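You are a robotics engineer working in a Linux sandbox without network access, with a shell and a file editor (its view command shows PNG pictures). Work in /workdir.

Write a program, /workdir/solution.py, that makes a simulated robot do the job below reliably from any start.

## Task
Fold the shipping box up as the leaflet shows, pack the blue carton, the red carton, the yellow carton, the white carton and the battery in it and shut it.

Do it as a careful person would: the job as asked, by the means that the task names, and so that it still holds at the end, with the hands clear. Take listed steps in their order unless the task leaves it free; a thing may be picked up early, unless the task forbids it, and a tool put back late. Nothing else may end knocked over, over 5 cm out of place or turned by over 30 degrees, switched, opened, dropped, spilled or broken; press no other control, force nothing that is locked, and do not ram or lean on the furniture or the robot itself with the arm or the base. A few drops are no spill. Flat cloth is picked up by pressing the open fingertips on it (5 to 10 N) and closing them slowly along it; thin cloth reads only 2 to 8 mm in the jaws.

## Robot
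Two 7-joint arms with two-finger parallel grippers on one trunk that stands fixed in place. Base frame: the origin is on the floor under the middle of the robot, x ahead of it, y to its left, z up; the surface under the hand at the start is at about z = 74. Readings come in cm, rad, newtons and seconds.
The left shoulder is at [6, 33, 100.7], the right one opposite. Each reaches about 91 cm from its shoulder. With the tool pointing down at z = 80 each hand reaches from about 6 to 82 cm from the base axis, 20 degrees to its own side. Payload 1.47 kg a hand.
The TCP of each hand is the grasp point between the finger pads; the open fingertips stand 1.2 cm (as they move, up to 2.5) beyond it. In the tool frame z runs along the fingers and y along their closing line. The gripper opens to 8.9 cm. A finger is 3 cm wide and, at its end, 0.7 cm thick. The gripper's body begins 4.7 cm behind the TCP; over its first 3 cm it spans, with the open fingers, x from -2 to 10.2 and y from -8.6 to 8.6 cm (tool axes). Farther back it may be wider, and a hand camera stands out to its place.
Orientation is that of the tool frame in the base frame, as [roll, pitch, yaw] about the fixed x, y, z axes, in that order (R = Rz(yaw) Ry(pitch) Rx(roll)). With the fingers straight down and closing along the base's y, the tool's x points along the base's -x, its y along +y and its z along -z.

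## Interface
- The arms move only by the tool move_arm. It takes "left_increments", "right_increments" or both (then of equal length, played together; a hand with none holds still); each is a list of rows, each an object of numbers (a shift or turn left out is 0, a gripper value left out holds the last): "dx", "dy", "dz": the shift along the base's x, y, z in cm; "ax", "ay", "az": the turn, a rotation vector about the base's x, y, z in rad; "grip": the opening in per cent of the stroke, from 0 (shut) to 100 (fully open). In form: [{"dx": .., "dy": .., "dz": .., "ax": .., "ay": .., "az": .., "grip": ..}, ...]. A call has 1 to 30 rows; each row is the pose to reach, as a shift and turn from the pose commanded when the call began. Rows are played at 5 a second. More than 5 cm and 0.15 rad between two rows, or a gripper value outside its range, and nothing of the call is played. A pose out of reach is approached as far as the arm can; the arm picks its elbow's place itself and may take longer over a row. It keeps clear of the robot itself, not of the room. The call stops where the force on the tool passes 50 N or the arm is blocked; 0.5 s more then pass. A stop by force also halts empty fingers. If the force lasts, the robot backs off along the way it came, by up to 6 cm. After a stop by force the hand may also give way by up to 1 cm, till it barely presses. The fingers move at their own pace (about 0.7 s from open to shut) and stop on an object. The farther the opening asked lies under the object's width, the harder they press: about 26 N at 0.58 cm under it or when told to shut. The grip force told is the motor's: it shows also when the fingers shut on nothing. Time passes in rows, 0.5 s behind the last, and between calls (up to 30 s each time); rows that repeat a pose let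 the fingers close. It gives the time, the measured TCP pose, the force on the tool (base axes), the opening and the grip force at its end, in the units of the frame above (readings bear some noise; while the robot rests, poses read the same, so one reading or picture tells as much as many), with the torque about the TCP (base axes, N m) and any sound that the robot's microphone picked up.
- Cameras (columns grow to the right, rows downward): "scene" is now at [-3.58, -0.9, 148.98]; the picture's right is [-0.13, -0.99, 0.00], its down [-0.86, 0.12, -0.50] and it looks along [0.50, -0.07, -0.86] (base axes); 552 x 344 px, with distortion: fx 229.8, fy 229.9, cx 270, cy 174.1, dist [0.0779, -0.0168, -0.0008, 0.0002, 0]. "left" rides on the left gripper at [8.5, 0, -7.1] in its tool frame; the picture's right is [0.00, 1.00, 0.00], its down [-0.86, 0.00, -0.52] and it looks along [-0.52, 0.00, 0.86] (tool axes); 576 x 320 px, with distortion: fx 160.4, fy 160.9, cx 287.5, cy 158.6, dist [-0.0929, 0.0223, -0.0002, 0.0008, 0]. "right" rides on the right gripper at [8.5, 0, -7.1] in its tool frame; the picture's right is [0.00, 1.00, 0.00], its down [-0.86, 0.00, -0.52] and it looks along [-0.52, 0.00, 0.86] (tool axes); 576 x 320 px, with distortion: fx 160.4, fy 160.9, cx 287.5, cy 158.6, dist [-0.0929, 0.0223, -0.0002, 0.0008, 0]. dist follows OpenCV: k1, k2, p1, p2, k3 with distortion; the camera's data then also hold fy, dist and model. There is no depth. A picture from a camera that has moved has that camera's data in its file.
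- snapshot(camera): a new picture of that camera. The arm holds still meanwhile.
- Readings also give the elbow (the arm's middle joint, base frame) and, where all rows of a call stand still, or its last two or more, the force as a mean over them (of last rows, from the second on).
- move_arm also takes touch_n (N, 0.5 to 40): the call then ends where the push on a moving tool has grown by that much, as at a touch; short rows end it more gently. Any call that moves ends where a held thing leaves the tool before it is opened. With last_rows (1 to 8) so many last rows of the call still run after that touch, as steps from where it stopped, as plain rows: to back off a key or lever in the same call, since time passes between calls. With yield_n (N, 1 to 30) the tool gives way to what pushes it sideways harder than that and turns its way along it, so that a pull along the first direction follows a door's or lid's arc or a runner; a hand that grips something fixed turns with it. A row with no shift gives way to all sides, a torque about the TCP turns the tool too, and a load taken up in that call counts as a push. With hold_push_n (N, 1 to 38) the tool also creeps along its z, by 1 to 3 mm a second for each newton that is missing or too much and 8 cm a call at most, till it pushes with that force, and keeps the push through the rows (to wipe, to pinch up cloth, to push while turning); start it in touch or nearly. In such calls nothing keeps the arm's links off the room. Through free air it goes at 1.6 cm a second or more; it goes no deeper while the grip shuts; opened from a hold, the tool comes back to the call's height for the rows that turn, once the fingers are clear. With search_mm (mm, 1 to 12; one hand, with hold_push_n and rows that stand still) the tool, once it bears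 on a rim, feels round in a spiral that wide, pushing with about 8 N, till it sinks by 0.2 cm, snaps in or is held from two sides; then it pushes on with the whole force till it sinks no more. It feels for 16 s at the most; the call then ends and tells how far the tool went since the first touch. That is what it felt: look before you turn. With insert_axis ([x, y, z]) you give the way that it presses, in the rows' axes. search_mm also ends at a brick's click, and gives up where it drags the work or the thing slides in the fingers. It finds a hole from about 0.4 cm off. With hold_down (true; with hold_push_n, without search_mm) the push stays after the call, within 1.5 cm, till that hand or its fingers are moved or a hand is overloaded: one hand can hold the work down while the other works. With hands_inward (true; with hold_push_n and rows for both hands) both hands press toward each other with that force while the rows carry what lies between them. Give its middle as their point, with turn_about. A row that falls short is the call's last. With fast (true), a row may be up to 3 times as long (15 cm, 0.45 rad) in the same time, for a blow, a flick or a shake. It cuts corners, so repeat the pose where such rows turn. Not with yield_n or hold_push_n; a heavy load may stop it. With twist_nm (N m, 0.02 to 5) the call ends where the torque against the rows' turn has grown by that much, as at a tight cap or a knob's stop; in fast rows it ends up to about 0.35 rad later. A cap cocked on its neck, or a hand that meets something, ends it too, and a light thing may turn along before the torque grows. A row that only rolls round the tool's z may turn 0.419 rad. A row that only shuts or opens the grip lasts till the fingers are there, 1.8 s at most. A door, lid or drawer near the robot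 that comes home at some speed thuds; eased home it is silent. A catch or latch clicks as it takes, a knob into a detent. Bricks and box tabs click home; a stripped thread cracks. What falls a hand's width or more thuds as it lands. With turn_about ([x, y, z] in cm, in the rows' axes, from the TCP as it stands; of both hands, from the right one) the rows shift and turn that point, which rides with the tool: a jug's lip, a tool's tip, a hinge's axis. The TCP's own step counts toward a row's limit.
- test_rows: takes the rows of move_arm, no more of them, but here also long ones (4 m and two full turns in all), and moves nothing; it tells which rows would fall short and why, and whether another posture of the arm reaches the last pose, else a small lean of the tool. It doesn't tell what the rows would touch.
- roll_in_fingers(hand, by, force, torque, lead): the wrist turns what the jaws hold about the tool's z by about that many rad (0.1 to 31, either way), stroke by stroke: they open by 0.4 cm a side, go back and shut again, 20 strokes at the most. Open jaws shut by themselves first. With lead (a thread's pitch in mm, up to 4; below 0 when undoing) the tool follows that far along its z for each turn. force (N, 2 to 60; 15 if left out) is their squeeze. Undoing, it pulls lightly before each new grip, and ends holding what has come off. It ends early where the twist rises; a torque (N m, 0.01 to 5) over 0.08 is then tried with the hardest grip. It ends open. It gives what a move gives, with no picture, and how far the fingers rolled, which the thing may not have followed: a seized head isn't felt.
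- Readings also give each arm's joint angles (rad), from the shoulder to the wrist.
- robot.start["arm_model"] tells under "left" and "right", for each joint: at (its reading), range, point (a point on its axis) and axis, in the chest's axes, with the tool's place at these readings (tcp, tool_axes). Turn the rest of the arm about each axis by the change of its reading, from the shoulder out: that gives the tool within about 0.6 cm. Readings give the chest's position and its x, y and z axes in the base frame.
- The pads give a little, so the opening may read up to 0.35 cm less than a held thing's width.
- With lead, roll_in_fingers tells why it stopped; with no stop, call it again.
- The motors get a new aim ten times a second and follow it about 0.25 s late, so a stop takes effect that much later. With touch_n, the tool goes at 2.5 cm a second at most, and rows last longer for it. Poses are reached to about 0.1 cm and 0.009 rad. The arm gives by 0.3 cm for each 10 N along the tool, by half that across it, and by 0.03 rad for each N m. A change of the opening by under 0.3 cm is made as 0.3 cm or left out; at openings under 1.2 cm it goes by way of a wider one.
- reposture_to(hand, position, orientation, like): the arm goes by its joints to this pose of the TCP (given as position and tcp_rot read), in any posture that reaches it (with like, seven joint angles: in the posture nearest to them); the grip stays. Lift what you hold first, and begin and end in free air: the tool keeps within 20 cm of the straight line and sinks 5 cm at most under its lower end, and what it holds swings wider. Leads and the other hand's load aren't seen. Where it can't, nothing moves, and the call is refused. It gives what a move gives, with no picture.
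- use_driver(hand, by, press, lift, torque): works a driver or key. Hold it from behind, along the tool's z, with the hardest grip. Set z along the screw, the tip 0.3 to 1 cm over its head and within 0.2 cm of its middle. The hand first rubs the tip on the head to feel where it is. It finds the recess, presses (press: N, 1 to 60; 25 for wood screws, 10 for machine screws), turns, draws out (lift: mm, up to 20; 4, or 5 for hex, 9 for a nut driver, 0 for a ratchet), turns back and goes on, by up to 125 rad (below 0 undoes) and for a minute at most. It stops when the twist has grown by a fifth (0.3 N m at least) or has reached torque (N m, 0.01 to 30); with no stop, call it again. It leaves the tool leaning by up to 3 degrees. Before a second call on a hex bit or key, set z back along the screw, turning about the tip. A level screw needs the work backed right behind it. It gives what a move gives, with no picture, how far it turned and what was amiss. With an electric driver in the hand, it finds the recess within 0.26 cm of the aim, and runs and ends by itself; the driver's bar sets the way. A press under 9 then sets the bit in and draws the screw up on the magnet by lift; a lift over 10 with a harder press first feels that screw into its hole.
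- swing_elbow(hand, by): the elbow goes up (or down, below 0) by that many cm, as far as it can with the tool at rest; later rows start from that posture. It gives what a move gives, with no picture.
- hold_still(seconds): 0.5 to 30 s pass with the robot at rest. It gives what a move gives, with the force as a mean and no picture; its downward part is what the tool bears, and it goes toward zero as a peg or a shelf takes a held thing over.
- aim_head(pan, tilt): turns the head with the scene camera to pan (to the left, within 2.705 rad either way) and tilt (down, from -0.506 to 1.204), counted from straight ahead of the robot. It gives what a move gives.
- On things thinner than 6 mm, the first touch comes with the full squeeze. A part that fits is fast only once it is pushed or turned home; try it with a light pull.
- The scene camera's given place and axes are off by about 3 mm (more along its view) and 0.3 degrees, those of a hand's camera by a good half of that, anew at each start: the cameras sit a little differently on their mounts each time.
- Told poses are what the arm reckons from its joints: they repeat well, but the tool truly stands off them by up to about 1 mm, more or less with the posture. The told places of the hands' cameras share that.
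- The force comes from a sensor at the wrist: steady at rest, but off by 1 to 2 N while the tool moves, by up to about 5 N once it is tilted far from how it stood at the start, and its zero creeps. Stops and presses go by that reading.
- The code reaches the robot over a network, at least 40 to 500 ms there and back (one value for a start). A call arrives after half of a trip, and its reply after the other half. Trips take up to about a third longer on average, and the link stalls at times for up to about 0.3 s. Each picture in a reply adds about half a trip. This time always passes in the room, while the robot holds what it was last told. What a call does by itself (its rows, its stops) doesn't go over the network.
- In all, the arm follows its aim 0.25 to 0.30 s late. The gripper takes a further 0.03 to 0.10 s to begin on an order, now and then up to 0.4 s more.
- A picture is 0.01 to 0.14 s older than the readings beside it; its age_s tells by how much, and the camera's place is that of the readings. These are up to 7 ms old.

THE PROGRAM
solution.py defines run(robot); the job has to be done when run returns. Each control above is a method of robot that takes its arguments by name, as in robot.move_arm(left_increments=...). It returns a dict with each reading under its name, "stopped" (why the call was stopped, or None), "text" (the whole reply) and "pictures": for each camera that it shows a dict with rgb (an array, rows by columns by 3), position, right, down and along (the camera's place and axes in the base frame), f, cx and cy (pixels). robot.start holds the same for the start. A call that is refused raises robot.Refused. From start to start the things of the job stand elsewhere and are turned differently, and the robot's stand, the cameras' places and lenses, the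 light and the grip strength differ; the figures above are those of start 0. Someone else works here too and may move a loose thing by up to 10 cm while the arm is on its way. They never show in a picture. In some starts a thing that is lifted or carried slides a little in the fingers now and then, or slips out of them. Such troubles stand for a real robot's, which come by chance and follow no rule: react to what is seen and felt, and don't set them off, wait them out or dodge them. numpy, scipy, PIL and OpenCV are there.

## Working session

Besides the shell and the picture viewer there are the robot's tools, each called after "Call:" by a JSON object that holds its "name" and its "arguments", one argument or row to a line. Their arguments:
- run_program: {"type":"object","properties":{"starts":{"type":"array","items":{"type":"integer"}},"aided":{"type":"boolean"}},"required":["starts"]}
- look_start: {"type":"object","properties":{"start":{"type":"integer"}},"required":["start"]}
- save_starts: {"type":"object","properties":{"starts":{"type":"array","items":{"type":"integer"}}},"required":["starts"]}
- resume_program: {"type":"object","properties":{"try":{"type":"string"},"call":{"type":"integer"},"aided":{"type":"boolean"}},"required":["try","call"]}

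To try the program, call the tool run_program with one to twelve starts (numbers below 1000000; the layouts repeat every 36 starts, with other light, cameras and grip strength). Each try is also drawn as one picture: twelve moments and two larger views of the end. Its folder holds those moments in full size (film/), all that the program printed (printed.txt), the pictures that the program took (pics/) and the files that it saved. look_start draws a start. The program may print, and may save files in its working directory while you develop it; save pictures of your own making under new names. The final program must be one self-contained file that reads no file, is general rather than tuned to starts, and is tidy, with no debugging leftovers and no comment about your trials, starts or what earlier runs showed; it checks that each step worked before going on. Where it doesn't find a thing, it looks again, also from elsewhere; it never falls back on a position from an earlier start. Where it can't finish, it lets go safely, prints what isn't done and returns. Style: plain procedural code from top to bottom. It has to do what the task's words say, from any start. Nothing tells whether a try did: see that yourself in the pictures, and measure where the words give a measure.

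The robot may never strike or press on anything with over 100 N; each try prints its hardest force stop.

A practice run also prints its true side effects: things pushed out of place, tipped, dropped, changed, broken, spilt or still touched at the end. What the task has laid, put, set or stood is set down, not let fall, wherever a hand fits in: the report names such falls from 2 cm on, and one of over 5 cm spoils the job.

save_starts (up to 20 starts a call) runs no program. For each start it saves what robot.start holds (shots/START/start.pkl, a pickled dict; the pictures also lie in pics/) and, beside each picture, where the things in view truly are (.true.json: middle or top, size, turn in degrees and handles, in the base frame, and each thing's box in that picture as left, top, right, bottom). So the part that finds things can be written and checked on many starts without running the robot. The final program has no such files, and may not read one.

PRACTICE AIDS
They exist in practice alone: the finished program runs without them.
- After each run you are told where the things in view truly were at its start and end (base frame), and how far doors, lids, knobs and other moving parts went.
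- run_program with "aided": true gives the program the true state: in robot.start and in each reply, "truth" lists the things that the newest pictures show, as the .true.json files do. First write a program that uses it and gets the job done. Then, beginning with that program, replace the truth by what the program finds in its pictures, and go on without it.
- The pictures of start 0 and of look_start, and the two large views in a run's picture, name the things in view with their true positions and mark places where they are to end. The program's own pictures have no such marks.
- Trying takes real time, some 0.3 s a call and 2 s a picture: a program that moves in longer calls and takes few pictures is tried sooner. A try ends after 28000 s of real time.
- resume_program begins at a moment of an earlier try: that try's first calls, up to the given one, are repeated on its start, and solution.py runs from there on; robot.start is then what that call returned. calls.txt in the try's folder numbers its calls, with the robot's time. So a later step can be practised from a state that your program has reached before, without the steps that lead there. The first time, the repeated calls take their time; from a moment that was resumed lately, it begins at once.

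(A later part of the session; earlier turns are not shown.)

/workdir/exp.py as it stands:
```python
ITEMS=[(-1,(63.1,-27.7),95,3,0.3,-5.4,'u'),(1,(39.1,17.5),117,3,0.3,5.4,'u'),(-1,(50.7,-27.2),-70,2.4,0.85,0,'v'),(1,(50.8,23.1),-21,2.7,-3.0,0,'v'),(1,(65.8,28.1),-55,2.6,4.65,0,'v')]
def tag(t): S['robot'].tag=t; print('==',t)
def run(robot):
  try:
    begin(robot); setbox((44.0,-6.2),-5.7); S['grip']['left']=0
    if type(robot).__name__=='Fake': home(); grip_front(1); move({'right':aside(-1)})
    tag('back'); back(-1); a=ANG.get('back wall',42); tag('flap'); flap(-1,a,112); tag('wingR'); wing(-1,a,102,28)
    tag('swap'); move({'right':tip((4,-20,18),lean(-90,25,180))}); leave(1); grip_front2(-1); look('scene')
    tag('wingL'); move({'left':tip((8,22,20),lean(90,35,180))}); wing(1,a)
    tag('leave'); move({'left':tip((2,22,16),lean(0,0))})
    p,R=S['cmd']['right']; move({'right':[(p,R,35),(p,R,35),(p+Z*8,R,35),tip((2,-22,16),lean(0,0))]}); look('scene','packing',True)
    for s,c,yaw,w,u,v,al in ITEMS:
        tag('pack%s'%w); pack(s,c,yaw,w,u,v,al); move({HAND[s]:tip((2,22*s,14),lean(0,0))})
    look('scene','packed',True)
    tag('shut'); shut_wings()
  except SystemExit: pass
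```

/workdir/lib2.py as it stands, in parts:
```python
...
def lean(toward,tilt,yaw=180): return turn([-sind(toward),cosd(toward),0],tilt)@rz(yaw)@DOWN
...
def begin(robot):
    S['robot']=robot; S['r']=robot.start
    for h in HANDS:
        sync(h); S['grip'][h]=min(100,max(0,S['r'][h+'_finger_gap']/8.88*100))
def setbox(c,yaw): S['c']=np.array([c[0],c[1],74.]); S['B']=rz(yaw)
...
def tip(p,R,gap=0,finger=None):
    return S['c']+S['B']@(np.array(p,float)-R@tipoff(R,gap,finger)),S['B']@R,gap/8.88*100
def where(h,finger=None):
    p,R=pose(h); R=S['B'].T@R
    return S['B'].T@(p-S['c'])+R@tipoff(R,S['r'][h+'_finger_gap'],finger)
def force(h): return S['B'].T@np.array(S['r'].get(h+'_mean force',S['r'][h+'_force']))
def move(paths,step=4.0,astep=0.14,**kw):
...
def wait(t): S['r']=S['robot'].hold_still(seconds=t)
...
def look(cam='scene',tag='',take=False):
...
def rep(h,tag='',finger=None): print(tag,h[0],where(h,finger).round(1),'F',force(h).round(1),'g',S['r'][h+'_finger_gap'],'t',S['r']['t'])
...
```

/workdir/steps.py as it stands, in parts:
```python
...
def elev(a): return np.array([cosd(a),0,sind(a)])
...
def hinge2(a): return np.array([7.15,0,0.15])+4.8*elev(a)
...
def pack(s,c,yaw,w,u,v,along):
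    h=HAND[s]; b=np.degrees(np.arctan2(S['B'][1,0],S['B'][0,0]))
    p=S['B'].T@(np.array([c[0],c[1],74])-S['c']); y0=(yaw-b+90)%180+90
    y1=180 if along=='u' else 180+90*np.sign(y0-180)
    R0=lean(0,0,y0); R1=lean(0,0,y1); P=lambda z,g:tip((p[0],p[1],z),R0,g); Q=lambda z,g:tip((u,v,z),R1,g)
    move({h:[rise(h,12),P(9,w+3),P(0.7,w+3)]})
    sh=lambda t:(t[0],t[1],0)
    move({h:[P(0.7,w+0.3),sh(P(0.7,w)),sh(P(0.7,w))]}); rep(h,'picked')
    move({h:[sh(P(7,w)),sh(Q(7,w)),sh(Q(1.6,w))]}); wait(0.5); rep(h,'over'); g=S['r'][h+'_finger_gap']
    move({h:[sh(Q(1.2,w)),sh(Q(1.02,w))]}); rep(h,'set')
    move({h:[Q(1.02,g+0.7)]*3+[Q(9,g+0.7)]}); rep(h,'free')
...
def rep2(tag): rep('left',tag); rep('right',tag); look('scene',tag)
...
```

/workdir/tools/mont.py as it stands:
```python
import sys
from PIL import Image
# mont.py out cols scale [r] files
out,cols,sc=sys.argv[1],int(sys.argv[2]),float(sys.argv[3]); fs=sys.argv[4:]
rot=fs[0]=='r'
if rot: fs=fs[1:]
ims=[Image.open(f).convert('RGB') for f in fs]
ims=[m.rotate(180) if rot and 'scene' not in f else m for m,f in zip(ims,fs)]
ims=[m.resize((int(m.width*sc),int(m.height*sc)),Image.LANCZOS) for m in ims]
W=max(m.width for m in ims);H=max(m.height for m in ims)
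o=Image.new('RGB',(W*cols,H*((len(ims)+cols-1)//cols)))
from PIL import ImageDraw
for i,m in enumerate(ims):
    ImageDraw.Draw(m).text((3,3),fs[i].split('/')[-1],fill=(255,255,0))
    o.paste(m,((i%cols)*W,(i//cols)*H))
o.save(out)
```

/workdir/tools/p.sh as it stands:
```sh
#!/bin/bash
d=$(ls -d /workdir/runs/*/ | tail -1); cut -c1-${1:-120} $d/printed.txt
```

View /workdir/runs/039_start26/film.png

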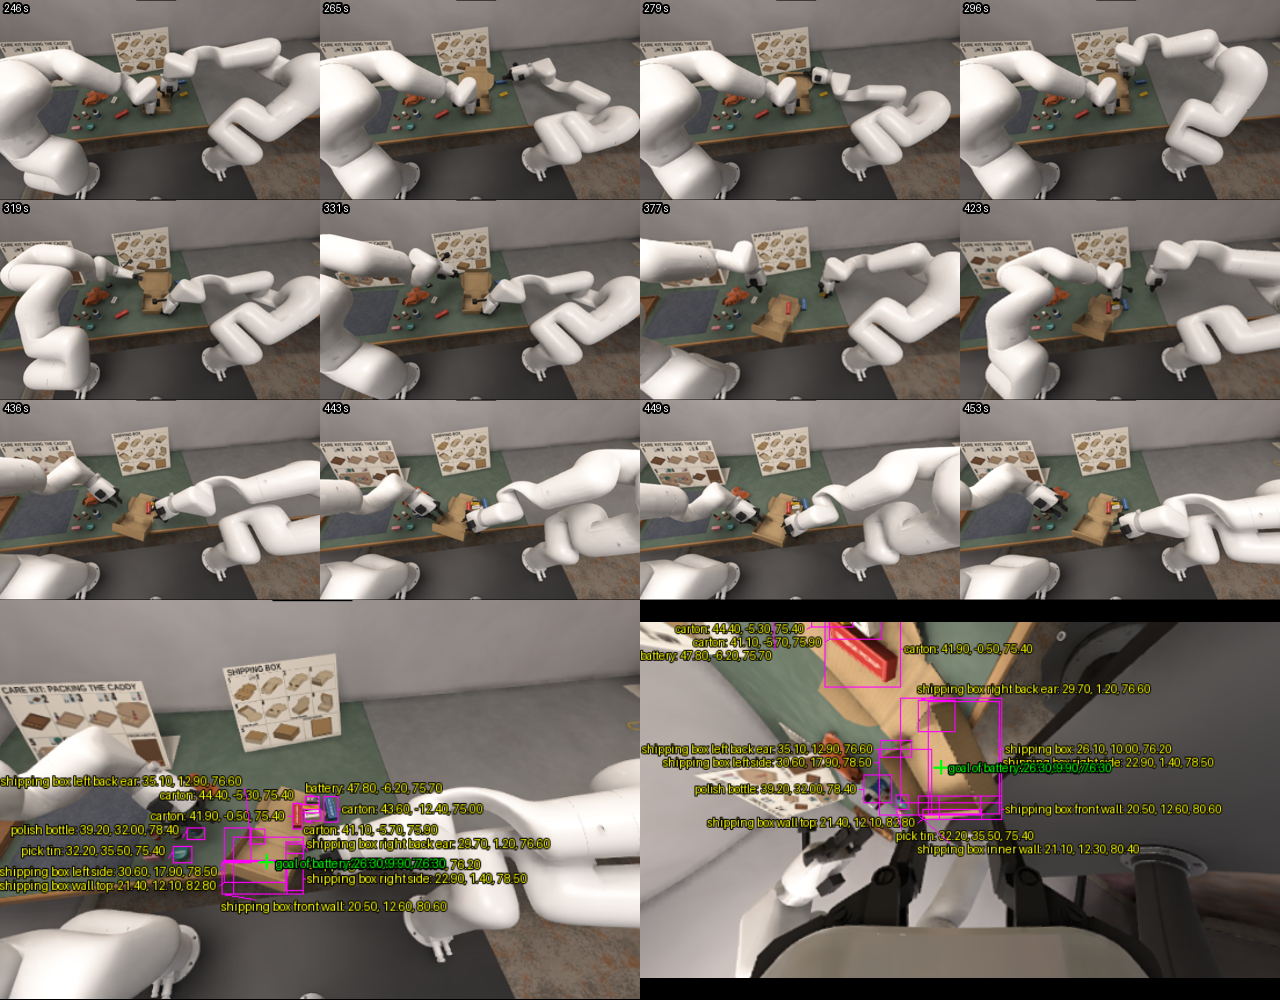

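```bash
cd /workdir; python3 - <<'EOF'
s=open('steps.py').read()
s=s.replace("move({h:[sh(P(7,w)),sh(Q(7,w)),sh(Q(1.6,w))]})","move({h:[sh(P(7,w)),sh(tip((min(u,0),22*s,7),R1,w)),sh(Q(7,w)),sh(Q(1.6,w))]})")
open('steps.py','w').write(s)
EOF
cat lib2.py steps.py exp.py > solution.py
```

```text
(no output)
```

Call:
{"name": "resume_program", "arguments": {
  "try": "034_start26",
  "call": 118,
  "aided": true
}}

```text
start 26: the program ran to its end; ended at 455 s after 91 calls; force stops 0; side effects: none; picture: runs/040_start26/film.png
truly, at the start (base frame, cm): shipping box middle [42.8, -6.5, 74.1], turned -95.0 degrees; carton middle [63.1, -27.7, 75.0], turned 95.0 degrees; shipping box inside top [42.9, -6.5, 74.3], turned -95.0 degrees; carton middle [39.1, 17.5, 75.0], turned 117.0 degrees; carton middle [50.7, -27.2, 74.9], turned -70.0 degrees; carton middle [50.8, 23.1, 75.0], turned -21.0 degrees; battery middle [65.8, 28.1, 74.8], turned -55.0 degrees; polish bottle middle [39.2, 32.0, 78.4], turned -90.0 degrees; shipping box right back ear middle [51.3, -18.9, 74.1], turned to 0.0 degrees (shut 90.0, open 0.0); duster middle [54.8, 36.1, 76.0], its own corners [[48.4, 43.3, 76.8], [53.5, 35.3, 74.1], [51.8, 30.9, 75.9], [60.0, 44.0, 74.1]], 26% lying open; shipping box right lid wing middle [60.7, -18.6, 74.1], turned to 0.0 degrees (shut 90.0, open 0.0); oil bottle middle [39.2, 38.5, 77.8], turned -90.0 degrees; shipping box left side middle [43.8, 5.0, 74.1], turned to 0.0 degrees (shut 90.0, open 0.0); shipping box left back ear middle [53.3, 4.1, 74.1], turned to 0.0 degrees (shut 90.0, open 0.0); shipping box right side middle [41.8, -18.1, 74.1], turned to 0.0 degrees (shut 90.0, open 0.0); pick tin middle [32.2,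 35.5, 75.4], turned -90.0 degrees
truly, at the end (base frame, cm): shipping box middle [43.2, -5.9, 74.1], turned -96.0 degrees; carton middle [42.9, -11.4, 75.3], turned 174.0 degrees; shipping box inside top [43.4, -5.9, 74.3], turned -96.0 degrees; carton middle [44.1, -0.6, 75.3], turned 173.0 degrees; carton middle [40.2, -5.7, 75.3], turned -96.0 degrees; shipping box left lid wing middle [44.4, 2.7, 81.1], turned to 88.8 degrees (shut 90.0, open 0.0); shipping box right lid wing middle [42.5, -14.6, 81.1], turned to 88.4 degrees (shut 90.0, open 0.0); shipping box left side middle [44.2, 3.1, 76.6], turned to 90.8 degrees (shut 90.0, open 0.0); shipping box right side middle [42.2, -15.0, 76.6], turned to 90.5 degrees (shut 90.0, open 0.0); shipping box lid flap middle [37.4, -5.3, 85.0], turned to 62.4 degrees (shut 90.0, open 0.0); shipping box lid middle [44.7, -6.1, 82.5], turned to 57.3 degrees (shut 90.0, open 0.0); shipping box left back ear middle [50.4, -0.2, 76.5], turned to 96.3 degrees (shut 90.0, open 0.0); shipping box right back ear middle [49.0, -13.0, 76.5], turned to 96.0 degrees (shut 90.0, open 0.0); shipping box wall top middle [36.4, -5.2, 79.0], turned to 88.3 degrees (shut 90.0, open 0.0); shipping box inner wall middle [36.8, -5.2, 76.6], turned to 90.9 degrees (shut 90.0, open 0.0); shipping box back wall middle [50.3, -6.7, 76.6], turned to 90.7 degrees (shut 90.0, open 0.0)
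truly, parts that move: shipping box right back ear turns from 90 (shut) to 0 (open) degrees: 0 at the start, 0 to 96.3 on the way, 96 at the end; shipping box right lid wing turns from 90 (shut) to 0 (open) degrees: 0 at the start, 0 to 101.4 on the way, 88.4 at the end; shipping box left side turns from 90 (shut) to 0 (open) degrees: 0 at the start, 0 to 91.3 on the way, 90.8 at the end; shipping box left back ear turns from 90 (shut) to 0 (open) degrees: 0 at the start, 0 to 96.5 on the way, 96.3 at the end; shipping box right side turns from 90 (shut) to 0 (open) degrees: 0 at the start, 0 to 90.9 on the way, 90.5 at the end; shipping box wall top turns from 90 (shut) to 0 (open) degrees: 91.6 at the start, 88.3 to 91.6 on the way, 88.3 at the end; shipping box front wall turns from 90 (shut) to 0 (open) degrees: 89.5 at the start, 89.4 to 90.5 on the way, 89.4 at the end; shipping box inner wall turns from 90 (shut) to 0 (open) degrees: 89 at the start, 89 to 90.9 on the way, 90.9 at the end
0.1  8.9] F [ 0.6  0.1 -0.9] g 3.36 t 410.4
== pack2.6
picked l [17.9 36.4  0.6] F [-0.1 -0.2 -0.5] g 2.59 t 419.1
over l [4.5 0.1 1.6] F [-0.   0.  -0.9] g 2.59 t 425.3
set l [4.5 0.1 1.2] F [-0.8  0.7  3. ] g 2.59 t 426.6
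free l [4.5 0.  8.9] F [ 0.  -0.2 -0.3] g 3.33 t 429.6
  box[44.0, -6.2, 74.1] -6/0  packed: lbe=96.4 llw=58.4 ls=91.1 rbe=96.0 rlw=56.6 rs=90.7 wt=88.4
== shut
behind l [21.  10.3  8.1] F [-0.2 -0.3  0.1] g 3.01 t 436.4
behind r [ 21.3 -10.2   8.1] F [ 0.1  0.7 -0.3] g 3.04 t 436.4
  box[44.0, -6.2, 74.1] -6/0  behind: bw=41.5 flap=62.5 lbe=96.4 llw=58.4 ls=91.1 rbe=96.0 rlw=56.6
raised l [ 7.3 10.2 14.5] F [ 0.4  0.  -0.3] g 3.01 t 440.1
raised r [  7.6 -10.2  14.6] F [-0.2  0.2 -0.1] g 3.04 t 440.1
  box[44.0, -6.2, 74.1] -6/0  raised: bw=87.0 flap=62.5 l=5.5 lbe=96.4 llw=58.4 ls=91.1 rbe=96.0 rlw=56.6 rs=90.7
wings l [ 6.7  8.  14.7] F [ 0.6  3.5 -0.1] g 4.22 t 442.3
wings r [ 6.9 -7.8 14.8] F [-0.5 -4.   0.7] g 4.22 t 442.3
  box[43.7, -6.1, 74.1] -7/0  wings: bw=86.9 flap=62.5 l=5.5 lbe=96.3 llw=92.6 ls=91.1 rbe=96.0 rlw=96.6 rs=90.7
lid 20 l [ 3.9  7.9 13.2] F [0.6 2.4 0.9] g 4.19 t 444.3
lid 20 r [ 4.1 -7.8 13.3] F [ 0.4 -2.9 -0.4] g 4.19 t 444.3
  box[43.6, -6.1, 74.1] -7/0  lid 20: bw=90.7 flap=62.5 l=16.8 lbe=96.3 llw=94.9 ls=91.1 rbe=96.0 rlw=96.8 rs=90.7
lid 38 l [ 1.5  7.9 11.2] F [0.6 2.7 0. ] g 4.19 t 446.4
lid 38 r [ 1.7 -7.7 11.4] F [ 0.6 -2.5  0.6] g 4.19 t 446.4
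  box[43.4, -6.0, 74.1] -6/0  lid 38: bw=90.7 flap=62.5 l=33.8 lbe=96.3 llw=95.5 ls=91.1 rbe=96.0 rlw=95.1 rs=90.7
lid 50 l [0.2 7.9 9.6] F [-0.1  2.7  0.6] g 4.19 t 448.2
lid 50 r [ 0.4 -7.8  9.7] F [ 1.  -2.1  0.8] g 4.19 t 448.2
  box[43.2, -6.0, 74.1] -6/0  lid 50: bw=90.7 flap=62.5 l=44.7 lbe=96.3 llw=97.2 ls=91.1 rbe=96.0 rlw=93.5 rs=90.7 wt=88.4
lid 62 l [-0.5  7.9  7.8] F [-1.2  3.2  1.8] g 4.29 t 450.0
lid 62 r [-0.3 -7.8  7.7] F [-0.3 -2.9  0.6] g 4.19 t 450.0
  box[43.2, -6.0, 74.1] -6/0  lid 62: flap=62.5 iw=90.8 l=56.9 lbe=96.3 llw=97.9 ls=91.1 rbe=96.0 rlw=93.1 rs=90.7 wt=88.4
eased l [-0.6  9.2  7.7] F [ 0.  -0.3  0.3] g 4.16 t 451.8
eased r [-0.3 -9.1  7.7] F [-0.1  0.3 -0.2] g 4.16 t 451.8
  box[43.2, -5.9, 74.1] -6/0  eased: flap=62.4 iw=90.9 l=57.4 lbe=96.3 llw=88.8 ls=90.8 rbe=96.0 rlw=88.4 rs=90.5 wt=88.3
off l [-0.6 15.  15.9] F [-0.1 -0.2  0. ] g 4.16 t 454.0
off r [ -0.3 -14.8  15.9] F [-0.1  0.3  0.2] g 4.16 t 454.0
  box[43.2, -5.9, 74.1] -6/0  off: flap=62.4 iw=90.9 l=57.3 lbe=96.3 llw=88.8 ls=90.8 rbe=96.0 rlw=88.4 rs=90.5 wt=88.3
```

```bash
cd /workdir; tools/p.sh 200 | sed -n 28,58p; tail -30 runs/040_start26/calls.txt | head -8; tail -2 runs/040_start26/calls.txt
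```

```text
  box[44.0, -6.1, 74.1] -6/0  rest: bw=42.3 flap=62.5 fw=89.6 iw=90.7 llw=58.4 ls=91.1 rbe=96.0 rs=90.7 wt=89.9
== leave
  box[44.0, -6.2, 74.1] -6/0  packing: lbe=96.4 llw=58.4 ls=91.1 rbe=96.0 rlw=56.6 rs=90.7 wt=88.4
== pack3
picked r [ 21.3 -19.4   0.6] F [-0.3 -0.  -0.3] g 3.01 t 349.1
over r [ 0.3 -5.4  1.6] F [-0.3  0.1 -1. ] g 3.01 t 355.2
set r [ 0.3 -5.4  0.9] F [-0.5  0.1 -1.1] g 3.01 t 356.6
free r [ 0.4 -5.4  8.9] F [ 0.1 -0.4 -0.5] g 3.71 t 359.0
== pack3
picked l [-7.5 23.2  0.6] F [-0.2 -0.  -0.5] g 3.01 t 366.5
over l [0.1 5.4 1.5] F [-0.2  0.  -1.3] g 3.01 t 372.3
set l [0.1 5.4 0.9] F [ 0.1 -0.2 -1.5] g 3.01 t 373.6
free l [0.1 5.5 8.9] F [-0.2 -0.3 -0.4] g 3.71 t 376.1
== pack2.4
picked r [  8.9 -20.2   0.7] F [-0.4  0.3 -0.3] g 2.4 t 383.5
over r [0.9 0.  1.6] F [-0.5  0.2 -0.6] g 2.4 t 388.6
set r [ 0.9 -0.   1. ] F [-0.3 -0.1 -0.4] g 2.4 t 389.9
free r [ 1.  -0.1  8.9] F [ 0.2 -0.5 -0.3] g 3.07 t 392.2
== pack2.7
picked l [ 3.5 29.9  0.6] F [ 0.  -0.3 -0.2] g 2.62 t 400.3
over l [-3.1  0.1  1.6] F [-0.   0.1 -0.5] g 2.62 t 406.8
set l [-3.1  0.1  0.9] F [ 0.1 -0.1 -0.5] g 2.62 t 408.1
free l [-3.1  0.1  8.9] F [ 0.6  0.1 -0.9] g 3.36 t 410.4
== pack2.6
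picked l [17.9 36.4  0.6] F [-0.1 -0.2 -0.5] g 2.59 t 419.1
over l [4.5 0.1 1.6] F [-0.   0.  -0.9] g 2.59 t 425.3
set l [4.5 0.1 1.2] F [-0.8  0.7  3. ] g 2.59 t 426.6
free l [4.5 0.  8.9] F [ 0.  -0.2 -0.3] g 3.33 t 429.6
  box[44.0, -6.2, 74.1] -6/0  packed: lbe=96.4 llw=58.4 ls=91.1 rbe=96.0 rlw=56.6 rs=90.7 wt=88.4
== shut
behind l [21.  10.3  8.1] F [-0.2 -0.3  0.1] g 3.01 t 436.4
180 406.8 s hold_still
181 408.1 s move_arm
182 410.4 s move_arm
183 413.7 s move_arm
184 416.8 s move_arm
185 419.1 s move_arm
186 423.9 s move_arm
187 425.3 s hold_still
208 454.0 s move_arm
209 454.4 s snapshot
```

View /workdir/runs/040_start26/film.png

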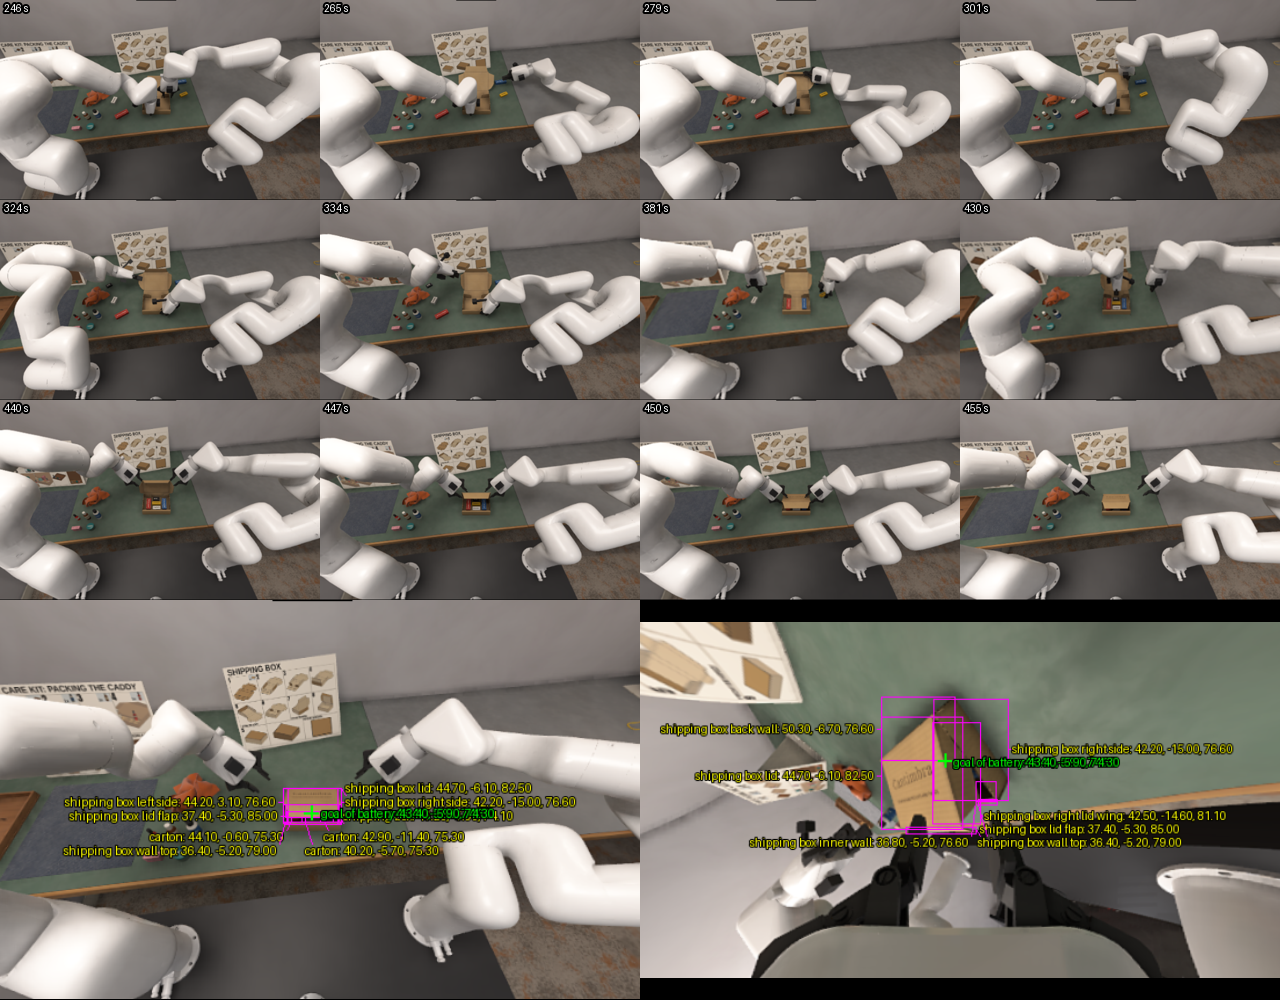

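```bash
cd /workdir; cat >> steps.py <<'EOF'
def tuck(s,lam=57):
    h=HAND[s]; o=HAND[-s]; Q=lean(-90*s,25); R=lean(180,30,180-90*s); fr=(-1,0,0)
    def at(l,f,r=2.5,up=0):
        return tip(hinge2(90)+13.3*elev(90+l)+r*elev(90+l+f)+0.15*elev(l+f)+2.5*s*V+up*Z,R,3.4,fr)
    move({o:[tip((11,-8*s,14),Q),tip((10.5,-2*s,3),Q),tip((8.5,-2*s,3),Q)],h:[at(lam,45,3,5)]*3}); rep2('backstop')
    move({h:[at(lam,f,r) for f,r in ((45,3),(65,3),(80,2.8),(95,2.6),(105,2.5),(112,2.5))]}); rep2('flap in')
    for L in ((lam+4,65,69),(72,75)):
        move({h:[at(l,112,2.4) for l in L]}); rep2('lid %d'%L[-1])
    move({h:[at(75,90,2.2,0.3),at(75,80,2.2,3)]}); rep2('let go')
    R=lean(180,10,180-90*s)
    move({h:[tip((-4.5,0,10),R),tip((-4.5,0,8),R),tip((-4.5,0,6.5),R)]}); rep2('press')
    for z in (5.6,5.2,4.9,4.6):
        move({h:tip((-4.5,0,z),R)}); rep2('press')
        if force(h)[2]>15: break
    wait(2)
    move({h:tip((-4.5,0,10),R),o:tip((11,-2*s,3),Q)}); move({h:tip((-2,20*s,18),lean(0,0)),o:tip((10,-18*s,18),Q)}); look('scene'); wait(5); look('scene')
EOF
cat lib2.py steps.py > solution.py; cat >> solution.py <<'EOF'
def run(robot):
  try:
    begin(robot); setbox((43.2,-5.9),-6.0)
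    tuck(1)
  except SystemExit: pass
EOF
```

```text
(no output)
```

Call:
{"name": "resume_program", "arguments": {
  "try": "040_start26",
  "call": 209,
  "aided": true
}}

```text
start 26: the program ran to its end; ended at 495 s after 27 calls; force stops 0; side effects: none; picture: runs/041_start26/film.png
truly, at the start (base frame, cm): shipping box middle [42.8, -6.5, 74.1], turned -95.0 degrees; carton middle [63.1, -27.7, 75.0], turned 95.0 degrees; shipping box inside top [42.9, -6.5, 74.3], turned -95.0 degrees; carton middle [39.1, 17.5, 75.0], turned 117.0 degrees; carton middle [50.7, -27.2, 74.9], turned -70.0 degrees; carton middle [50.8, 23.1, 75.0], turned -21.0 degrees; battery middle [65.8, 28.1, 74.8], turned -55.0 degrees; polish bottle middle [39.2, 32.0, 78.4], turned -90.0 degrees; shipping box right back ear middle [51.3, -18.9, 74.1], turned to 0.0 degrees (shut 90.0, open 0.0); duster middle [54.8, 36.1, 76.0], its own corners [[48.4, 43.3, 76.8], [53.5, 35.3, 74.1], [51.8, 30.9, 75.9], [60.0, 44.0, 74.1]], 26% lying open; shipping box right lid wing middle [60.7, -18.6, 74.1], turned to 0.0 degrees (shut 90.0, open 0.0); oil bottle middle [39.2, 38.5, 77.8], turned -90.0 degrees; shipping box left side middle [43.8, 5.0, 74.1], turned to 0.0 degrees (shut 90.0, open 0.0); shipping box left back ear middle [53.3, 4.1, 74.1], turned to 0.0 degrees (shut 90.0, open 0.0); shipping box right side middle [41.8, -18.1, 74.1], turned to 0.0 degrees (shut 90.0, open 0.0); pick tin middle [32.2, 35.5, 75.4], turned -90.0 degrees
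truly, at the end (base frame, cm): shipping box middle [42.6, -6.3, 74.1], turned -96.0 degrees; carton middle [42.4, -11.8, 75.3], turned 175.0 degrees; shipping box inside top [42.8, -6.3, 74.3], turned -96.0 degrees; shipping box left lid wing middle [43.8, 2.4, 77.5], turned to 87.7 degrees (shut 90.0, open 0.0); shipping box left side middle [43.6, 2.8, 76.6], turned to 89.6 degrees (shut 90.0, open 0.0); shipping box right back ear middle [48.6, -13.5, 76.6], turned to 91.7 degrees (shut 90.0, open 0.0); shipping box right lid wing middle [42.0, -15.1, 77.5], turned to 87.6 degrees (shut 90.0, open 0.0); shipping box right side middle [41.7, -15.5, 76.6], turned to 89.1 degrees (shut 90.0, open 0.0); shipping box left back ear middle [50.0, -0.6, 76.6], turned to 91.9 degrees (shut 90.0, open 0.0); polish bottle middle [39.2, 32.0, 78.4], turned -90.0 degrees; shipping box lid middle [43.3, -6.4, 79.3], turned to 89.8 degrees (shut 90.0, open 0.0); shipping box back wall middle [49.8, -7.1, 76.6], turned to 87.5 degrees (shut 90.0, open 0.0); shipping box wall top middle [35.8, -5.6, 79.0], turned to 88.3 degrees (shut 90.0, open 0.0); shipping box lid flap middle [34.8, -5.5, 79.1], turned to 18.7 degrees (shut 90.0, open 0.0); shipping box inner wall middle [36.2, -5.7, 76.6], turned to 90.9 degrees (shut 90.0, open 0.0); shipping box front wall middle [35.5, -5.6, 76.6], turned to 89.4 degrees (shut 90.0, open 0.0)
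truly, parts that move: shipping box right back ear turns from 90 (shut) to 0 (open) degrees: 0 at the start, 0 to 96.3 on the way, 91.7 at the end; shipping box right lid wing turns from 90 (shut) to 0 (open) degrees: 0 at the start, 0 to 101.4 on the way, 87.6 at the end; shipping box left side turns from 90 (shut) to 0 (open) degrees: 0 at the start, 0 to 91.3 on the way, 89.6 at the end; shipping box left back ear turns from 90 (shut) to 0 (open) degrees: 0 at the start, 0 to 96.5 on the way, 91.9 at the end; shipping box right side turns from 90 (shut) to 0 (open) degrees: 0 at the start, 0 to 90.9 on the way, 89.1 at the end; shipping box wall top turns from 90 (shut) to 0 (open) degrees: 91.6 at the start, 88.3 to 91.6 on the way, 88.3 at the end; shipping box front wall turns from 90 (shut) to 0 (open) degrees: 89.5 at the start, 89.4 to 90.5 on the way, 89.4 at the end; shipping box inner wall turns from 90 (shut) to 0 (open) degrees: 89 at the start, 89 to 90.9 on the way, 90.9 at the end
=88.4 rs=90.5 wt=88.3
flap in l [-3.3  2.4 10.7] F [-4.1  0.3  1.1] g 3.33 t 462.9
flap in r [ 8.6 -2.   3. ] F [ 2.8  0.3 -0.4] g 0.0 t 462.9
  box[43.0, -5.8, 74.1] -7/0  flap in: bw=89.4 flap=109.1 fw=89.4 iw=90.9 l=56.3 lbe=96.3 llw=87.9 rbe=96.0 rlw=87.5 wt=88.3
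lid 69 l [-3.9  2.3  8.5] F [-3.8  0.4  3.5] g 3.46 t 465.1
lid 69 r [ 8.6 -2.   3. ] F [ 2.9  0.2 -0.5] g 0.0 t 465.1
  box[43.0, -5.9, 74.1] -7/0  lid 69: bw=89.4 flap=109.0 fw=89.4 iw=90.9 l=66.3 lbe=96.3 llw=87.6 rbe=96.0 rlw=87.2 wt=88.3
lid 75 l [-4.2  2.4  7. ] F [-5.4  0.4  3. ] g 3.46 t 466.9
lid 75 r [ 8.6 -2.   3. ] F [ 3.   0.1 -0.1] g 0.0 t 466.9
  box[43.0, -5.8, 74.1] -7/0  lid 75: bw=89.1 flap=108.9 fw=89.4 iw=90.9 l=74.3 lbe=96.3 llw=87.6 rbe=96.0 rlw=87.3 wt=88.3
let go l [-5.3  2.4 10.4] F [-0.8  0.7 -0.2] g 3.26 t 469.5
let go r [ 8.5 -2.   3. ] F [ 0.1  0.2 -0.3] g 0.0 t 469.5
  box[42.9, -5.7, 74.1] -7/0  let go: bw=88.7 flap=65.5 fw=89.4 iw=90.9 l=64.8 lbe=96.3 llw=87.5 rbe=96.0 rlw=87.1 wt=88.3
   NOTE stopped in row 5 (left hand): the held thing left the tool; the commanded pose is now the measured one
press l [-4.5 -0.1  6.7] F [-0.1 -1.   1.8] g 0.0 t 472.9
press r [ 8.5 -2.   3. ] F [-0.   0.2 -0.3] g 0.0 t 472.9
  box[42.6, -6.3, 74.1] -6/0  press: bw=90.7 flap=58.7 fw=89.4 iw=90.9 l=81.5 lbe=96.3 llw=87.7 rbe=95.9 rlw=87.5 wt=88.3
press l [-4.6 -0.   5.8] F [-3.2  1.1  6.1] g 0.0 t 474.5
press r [ 8.5 -2.   3. ] F [ 0.2  0.1 -0.3] g 0.0 t 474.5
  box[42.6, -6.3, 74.1] -6/0  press: bw=90.7 flap=35.5 fw=89.4 iw=90.9 l=85.5 lbe=96.3 llw=87.7 rbe=95.9 rlw=87.5 wt=88.3
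press l [-4.5 -0.   5.6] F [-2.1  2.3  8.4] g 0.0 t 476.1
press r [ 8.5 -2.   3. ] F [ 0.2  0.1 -0.2] g 0.0 t 476.1
  box[42.6, -6.3, 74.1] -6/0  press: bw=89.0 flap=21.0 fw=89.4 iw=90.9 l=88.2 lbe=96.3 llw=87.7 rbe=95.9 rlw=87.6 wt=88.3
press l [-4.4 -0.   5.4] F [-1.2  2.5  8.7] g 0.0 t 477.7
press r [ 8.5 -2.   3. ] F [ 0.  -0.2 -0.5] g 0.0 t 477.7
  box[42.6, -6.3, 74.1] -6/0  press: bw=88.1 flap=4.4 fw=89.4 iw=90.9 l=90.3 lbe=96.3 llw=87.7 rbe=95.8 rlw=87.6 wt=88.3
press l [-4.4 -0.1  5.3] F [-2.2  3.6 12.9] g 0.0 t 479.3
press r [ 8.5 -2.   3. ] F [-0.1  0.2 -0.1] g 0.0 t 479.3
  box[42.6, -6.3, 74.1] -6/0  press: bw=88.0 fw=89.4 iw=90.9 l=90.6 lbe=95.2 llw=87.7 rbe=94.8 rlw=87.6 wt=88.3
  box[42.6, -6.3, 74.1] -6/0  : bw=87.5 l=89.8 lbe=91.9 llw=87.7 ls=89.6 rbe=91.7 rlw=87.6 rs=89.1 wt=88.3
  box[42.6, -6.3, 74.1] -6/0  : bw=87.5 l=89.8 lbe=91.9 llw=87.7 ls=89.6 rbe=91.7 rlw=87.6 rs=89.1 wt=88.3
```

```bash
cd /workdir; tools/p.sh 200 | head -6; ls runs/041_start26/film; python3 tools/mont.py /tmp/m.png 3 1.1 $(ls runs/041_start26/pics/*scene.png | tail -12 | head -6)
```

```text
backstop l [-5.5  2.4 17.6] F [-0.7  0.5 -0.1] g 3.55 t 460.1
backstop r [ 8.6 -2.   3. ] F [ 1.2  0.5 -0.1] g 0.0 t 460.1
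  box[43.0, -5.9, 74.1] -7/0  backstop: bw=90.7 flap=62.4 l=57.2 lbe=96.3 llw=88.7 ls=90.8 rbe=96.0 rlw=88.4 rs=90.5 wt=88.3
flap in l [-3.3  2.4 10.7] F [-4.1  0.3  1.1] g 3.33 t 462.9
flap in r [ 8.6 -2.   3. ] F [ 2.8  0.3 -0.4] g 0.0 t 462.9
  box[43.0, -5.8, 74.1] -7/0  flap in: bw=89.4 flap=109.1 fw=89.4 iw=90.9 l=56.3 lbe=96.3 llw=87.9 rbe=96.0 rlw=87.5 wt=88.3
00_246s.png
01_275s.png
02_311s.png
03_371s.png
04_414s.png
05_454s.png
06_463s.png
07_467s.png
08_473s.png
09_478s.png
10_488s.png
11_495s.png
```

View /workdir/runs/041_start26/film.png

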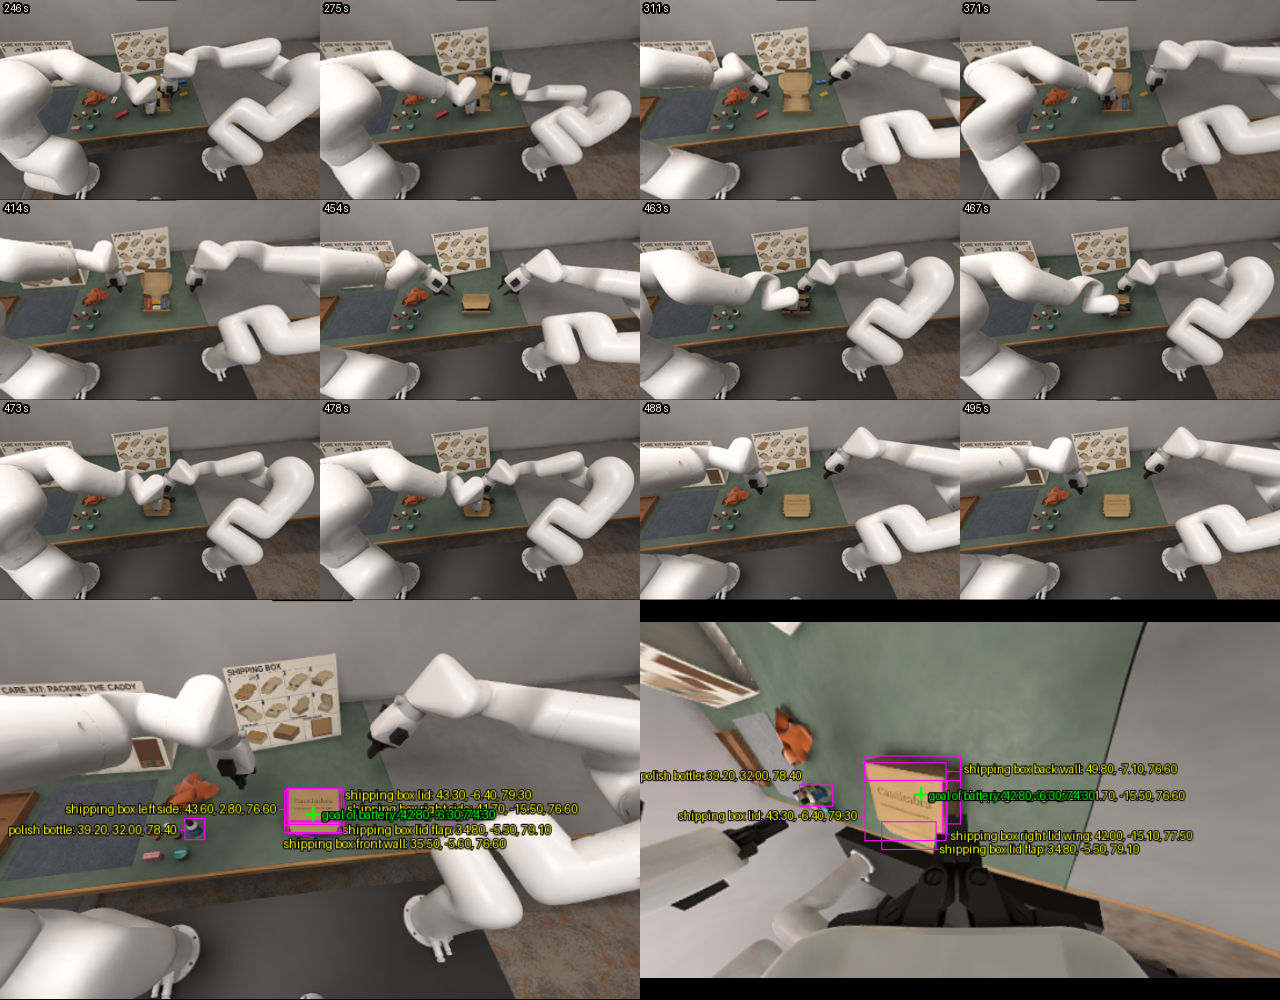

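```bash
cd /workdir; cat >> steps.py <<'EOF'
def tuck(s,lam=57):
    h=HAND[s]; o=HAND[-s]; Q=lean(-90*s,25); yaw=180-90*s; R=lean(180,30,yaw); fr=(-1,0,0); bk=(1,0,0); v=2.5*s
    def at(l,f,r=2.5,up=0):
        return tip(hinge2(90)+13.3*elev(90+l)+r*elev(90+l+f)+0.15*elev(l+f)+v*V+up*Z,R,3.4,fr)
    move({o:[tip((11,-8*s,14),Q),tip((10.5,-2*s,3),Q),tip((8.5,-2*s,3),Q)],h:[at(lam,45,3,5)]*3}); rep2('backstop')
    move({h:[at(lam,f,r) for f,r in ((45,3),(65,3),(80,2.8),(95,2.6),(105,2.5),(112,2.5))]+[at(l,112,2.4) for l in (lam+4,65,69,72,75)]}); rep2('lid')
    B=where(h,bk); print(B)
    def b(z,t,g): return tip((B[0],v,z),lean(180,t,yaw),g,bk)
    for z,t,g in ((7.1,24,3.8),(6.7,15,4.4),(6.2,8,5.2),(5.6,0,5.6),(5.2,0,5.6),(4.9,0,5.6),(4.7,0,5.6)):
        move({h:b(z,t,g)}); rep(h,z,bk); look('scene')
        if force(h)[2]>12: break
    wait(2)
    move({h:b(10,0,5.6),o:tip((11,-2*s,3),Q)}); move({h:tip((-2,20*s,18),lean(0,0)),o:tip((10,-18*s,18),Q)}); look('scene'); wait(5); look('scene')
EOF
cat lib2.py steps.py > solution.py; cat >> solution.py <<'EOF'
def run(robot):
  try:
    begin(robot); setbox((43.2,-5.9),-6.0)
    tuck(1)
  except SystemExit: pass
EOF
```

```text
(no output)
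```

Call:
{"name": "resume_program", "arguments": {
  "try": "040_start26",
  "call": 209,
  "aided": true
}}

```text
start 26: the program ran to its end; ended at 492 s after 24 calls; force stops 0; side effects: none; picture: runs/042_start26/film.png
truly, at the start (base frame, cm): shipping box middle [42.8, -6.5, 74.1], turned -95.0 degrees; carton middle [63.1, -27.7, 75.0], turned 95.0 degrees; shipping box inside top [42.9, -6.5, 74.3], turned -95.0 degrees; carton middle [39.1, 17.5, 75.0], turned 117.0 degrees; carton middle [50.7, -27.2, 74.9], turned -70.0 degrees; carton middle [50.8, 23.1, 75.0], turned -21.0 degrees; battery middle [65.8, 28.1, 74.8], turned -55.0 degrees; polish bottle middle [39.2, 32.0, 78.4], turned -90.0 degrees; shipping box right back ear middle [51.3, -18.9, 74.1], turned to 0.0 degrees (shut 90.0, open 0.0); duster middle [54.8, 36.1, 76.0], its own corners [[48.4, 43.3, 76.8], [53.5, 35.3, 74.1], [51.8, 30.9, 75.9], [60.0, 44.0, 74.1]], 26% lying open; shipping box right lid wing middle [60.7, -18.6, 74.1], turned to 0.0 degrees (shut 90.0, open 0.0); oil bottle middle [39.2, 38.5, 77.8], turned -90.0 degrees; shipping box left side middle [43.8, 5.0, 74.1], turned to 0.0 degrees (shut 90.0, open 0.0); shipping box left back ear middle [53.3, 4.1, 74.1], turned to 0.0 degrees (shut 90.0, open 0.0); shipping box right side middle [41.8, -18.1, 74.1], turned to 0.0 degrees (shut 90.0, open 0.0); pick tin middle [32.2, 35.5, 75.4], turned -90.0 degrees
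truly, at the end (base frame, cm): shipping box left lid wing middle [44.3, 2.8, 77.0], turned to 87.8 degrees (shut 90.0, open 0.0); shipping box left side middle [44.1, 3.2, 76.6], turned to 89.8 degrees (shut 90.0, open 0.0); shipping box right lid wing middle [42.1, -14.6, 77.0], turned to 87.7 degrees (shut 90.0, open 0.0); shipping box right side middle [41.8, -14.9, 76.6], turned to 89.4 degrees (shut 90.0, open 0.0); polish bottle middle [39.2, 32.0, 78.4], turned -90.0 degrees; shipping box lid middle [43.5, -5.9, 78.8], turned to 92.3 degrees (shut 90.0, open 0.0); shipping box wall top middle [36.1, -5.0, 79.0], turned to 88.3 degrees (shut 90.0, open 0.0); shipping box back wall middle [50.1, -6.7, 76.6], turned to 88.9 degrees (shut 90.0, open 0.0); shipping box lid flap middle [36.9, -5.1, 76.7], turned to 87.6 degrees (shut 90.0, open 0.0); shipping box inner wall middle [36.5, -5.0, 76.6], turned to 90.9 degrees (shut 90.0, open 0.0); shipping box front wall middle [35.8, -4.9, 76.6], turned to 89.4 degrees (shut 90.0, open 0.0); oil bottle middle [39.2, 38.5, 77.8], turned -90.0 degrees; pick tin middle [32.2, 35.5, 75.4], turned -90.0 degrees; duster middle [54.8, 36.1, 76.0], its own corners [[48.4, 43.3, 76.8], [53.5, 35.3, 74.1], [51.8, 30.9, 75.9], [60.0, 44.0, 74.1]], 26% lying open; lube bottle middle [39.2, 44.5, 77.0], turned -90.0 degrees; fret eraser middle [32.2, 43.5, 75.5], turned 0.0 degrees
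truly, parts that move: shipping box right back ear turns from 90 (shut) to 0 (open) degrees: 0 at the start, 0 to 0 on the way, 0 at the end; shipping box right lid wing turns from 90 (shut) to 0 (open) degrees: 0 at the start, 0 to 88.4 on the way, 87.7 at the end; shipping box left side turns from 90 (shut) to 0 (open) degrees: 0 at the start, 0 to 90.8 on the way, 89.8 at the end; shipping box left back ear turns from 90 (shut) to 0 (open) degrees: 0 at the start, 0 to 0 on the way, 0 at the end; shipping box right side turns from 90 (shut) to 0 (open) degrees: 0 at the start, 0 to 90.5 on the way, 89.4 at the end; shipping box left lid wing turns from 90 (shut) to 0 (open) degrees: 88.8 at the start, 87.7 to 88.8 on the way, 87.8 at the end; shipping box lid flap turns from 90 (shut) to 0 (open) degrees: 62.4 at the start, 62.4 to 108.8 on the way, 87.6 at the end; shipping box lid turns from 90 (shut) to 0 (open) degrees: 57.3 at the start, 57.2 to 92.3 on the way, 92.3 at the end
backstop l [-5.5  2.4 17.6] F [-0.7  0.5 -0.1] g 3.55 t 460.1
backstop r [ 8.6 -2.   3. ] F [ 1.2  0.5 -0.1] g 0.0 t 460.1
  box[43.0, -5.9, 74.1] -7/0  backstop: bw=90.7 flap=62.4 fw=89.4 iw=90.9 l=57.2 llw=88.7 ls=90.8 rlw=88.4 rs=90.5 wt=88.3
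lid l [-4.2  2.4  7. ] F [-5.   0.2  3.2] g 3.46 t 463.9
lid r [ 8.6 -2.   3. ] F [ 2.9  0.5 -0.4] g 0.0 t 463.9
  box[43.0, -5.8, 74.1] -7/0  lid: bw=89.2 flap=108.8 fw=89.4 iw=90.9 l=74.1 llw=87.7 ls=89.8 rlw=87.4 rs=89.4 wt=88.3
[-2.72  2.36  7.9 ]
7.1 l [-2.7  2.5  7.2] F [-3.5  2.   2.5] g 3.9 t 465.7
  : bw=89.7 flap=97.1 fw=89.4 iw=90.9 l=77.0 llw=87.7 ls=89.8 rlw=87.5 rs=89.4 wt=88.3
6.7 l [-2.5  2.4  7. ] F [-0.6  1.5  2.8] g 4.48 t 467.5
  : bw=90.0 flap=96.9 fw=89.4 iw=90.9 l=77.9 llw=87.7 ls=89.8 rlw=87.5 rs=89.4 wt=88.3
6.2 l [-2.6  2.4  6.3] F [1.3 0.1 1.9] g 5.25 t 469.6
  : bw=90.3 flap=95.8 fw=89.4 iw=90.9 l=81.9 llw=87.7 ls=89.8 rlw=87.6 rs=89.4 wt=88.3
5.6 l [-2.7  2.4  5.7] F [0.3 0.6 2.1] g 5.7 t 471.7
  : bw=89.6 flap=92.8 fw=89.4 iw=90.9 l=86.4 llw=87.8 ls=89.8 rlw=87.6 rs=89.4 wt=88.3
5.2 l [-2.7  2.4  5.3] F [-0.9  0.8  2.3] g 5.63 t 473.3
  : bw=89.3 flap=90.8 fw=89.4 iw=90.9 l=89.0 llw=87.8 ls=89.8 rlw=87.7 rs=89.4 wt=88.3
4.9 l [-2.7  2.4  5.1] F [-0.7  0.5  2.5] g 5.63 t 475.0
  : bw=89.0 flap=89.0 fw=89.4 iw=90.9 l=91.0 llw=87.8 ls=89.8 rlw=87.7 rs=89.4 wt=88.3
4.7 l [-2.7  2.4  4.9] F [-0.5  0.5  2.9] g 5.63 t 476.6
  : bw=88.9 flap=87.8 fw=89.4 iw=90.9 l=92.2 llw=87.8 ls=89.8 rlw=87.7 rs=89.4 wt=88.3
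  : bw=88.9 flap=87.6 fw=89.4 iw=90.9 l=92.3 llw=87.8 ls=89.8 rlw=87.7 rs=89.4 wt=88.3
  : bw=88.9 flap=87.6 fw=89.4 iw=90.9 l=92.3 llw=87.8 ls=89.8 rlw=87.7 rs=89.4 wt=88.3
```

```bash
cd /workdir; python3 tools/mont.py /tmp/m.png 3 1.2 $(for i in 0 1 2 3 5 7 9 10 13 16 18 21; do echo shots/$i/pics/000_scene.png; done)
```

```text
(no output)
```

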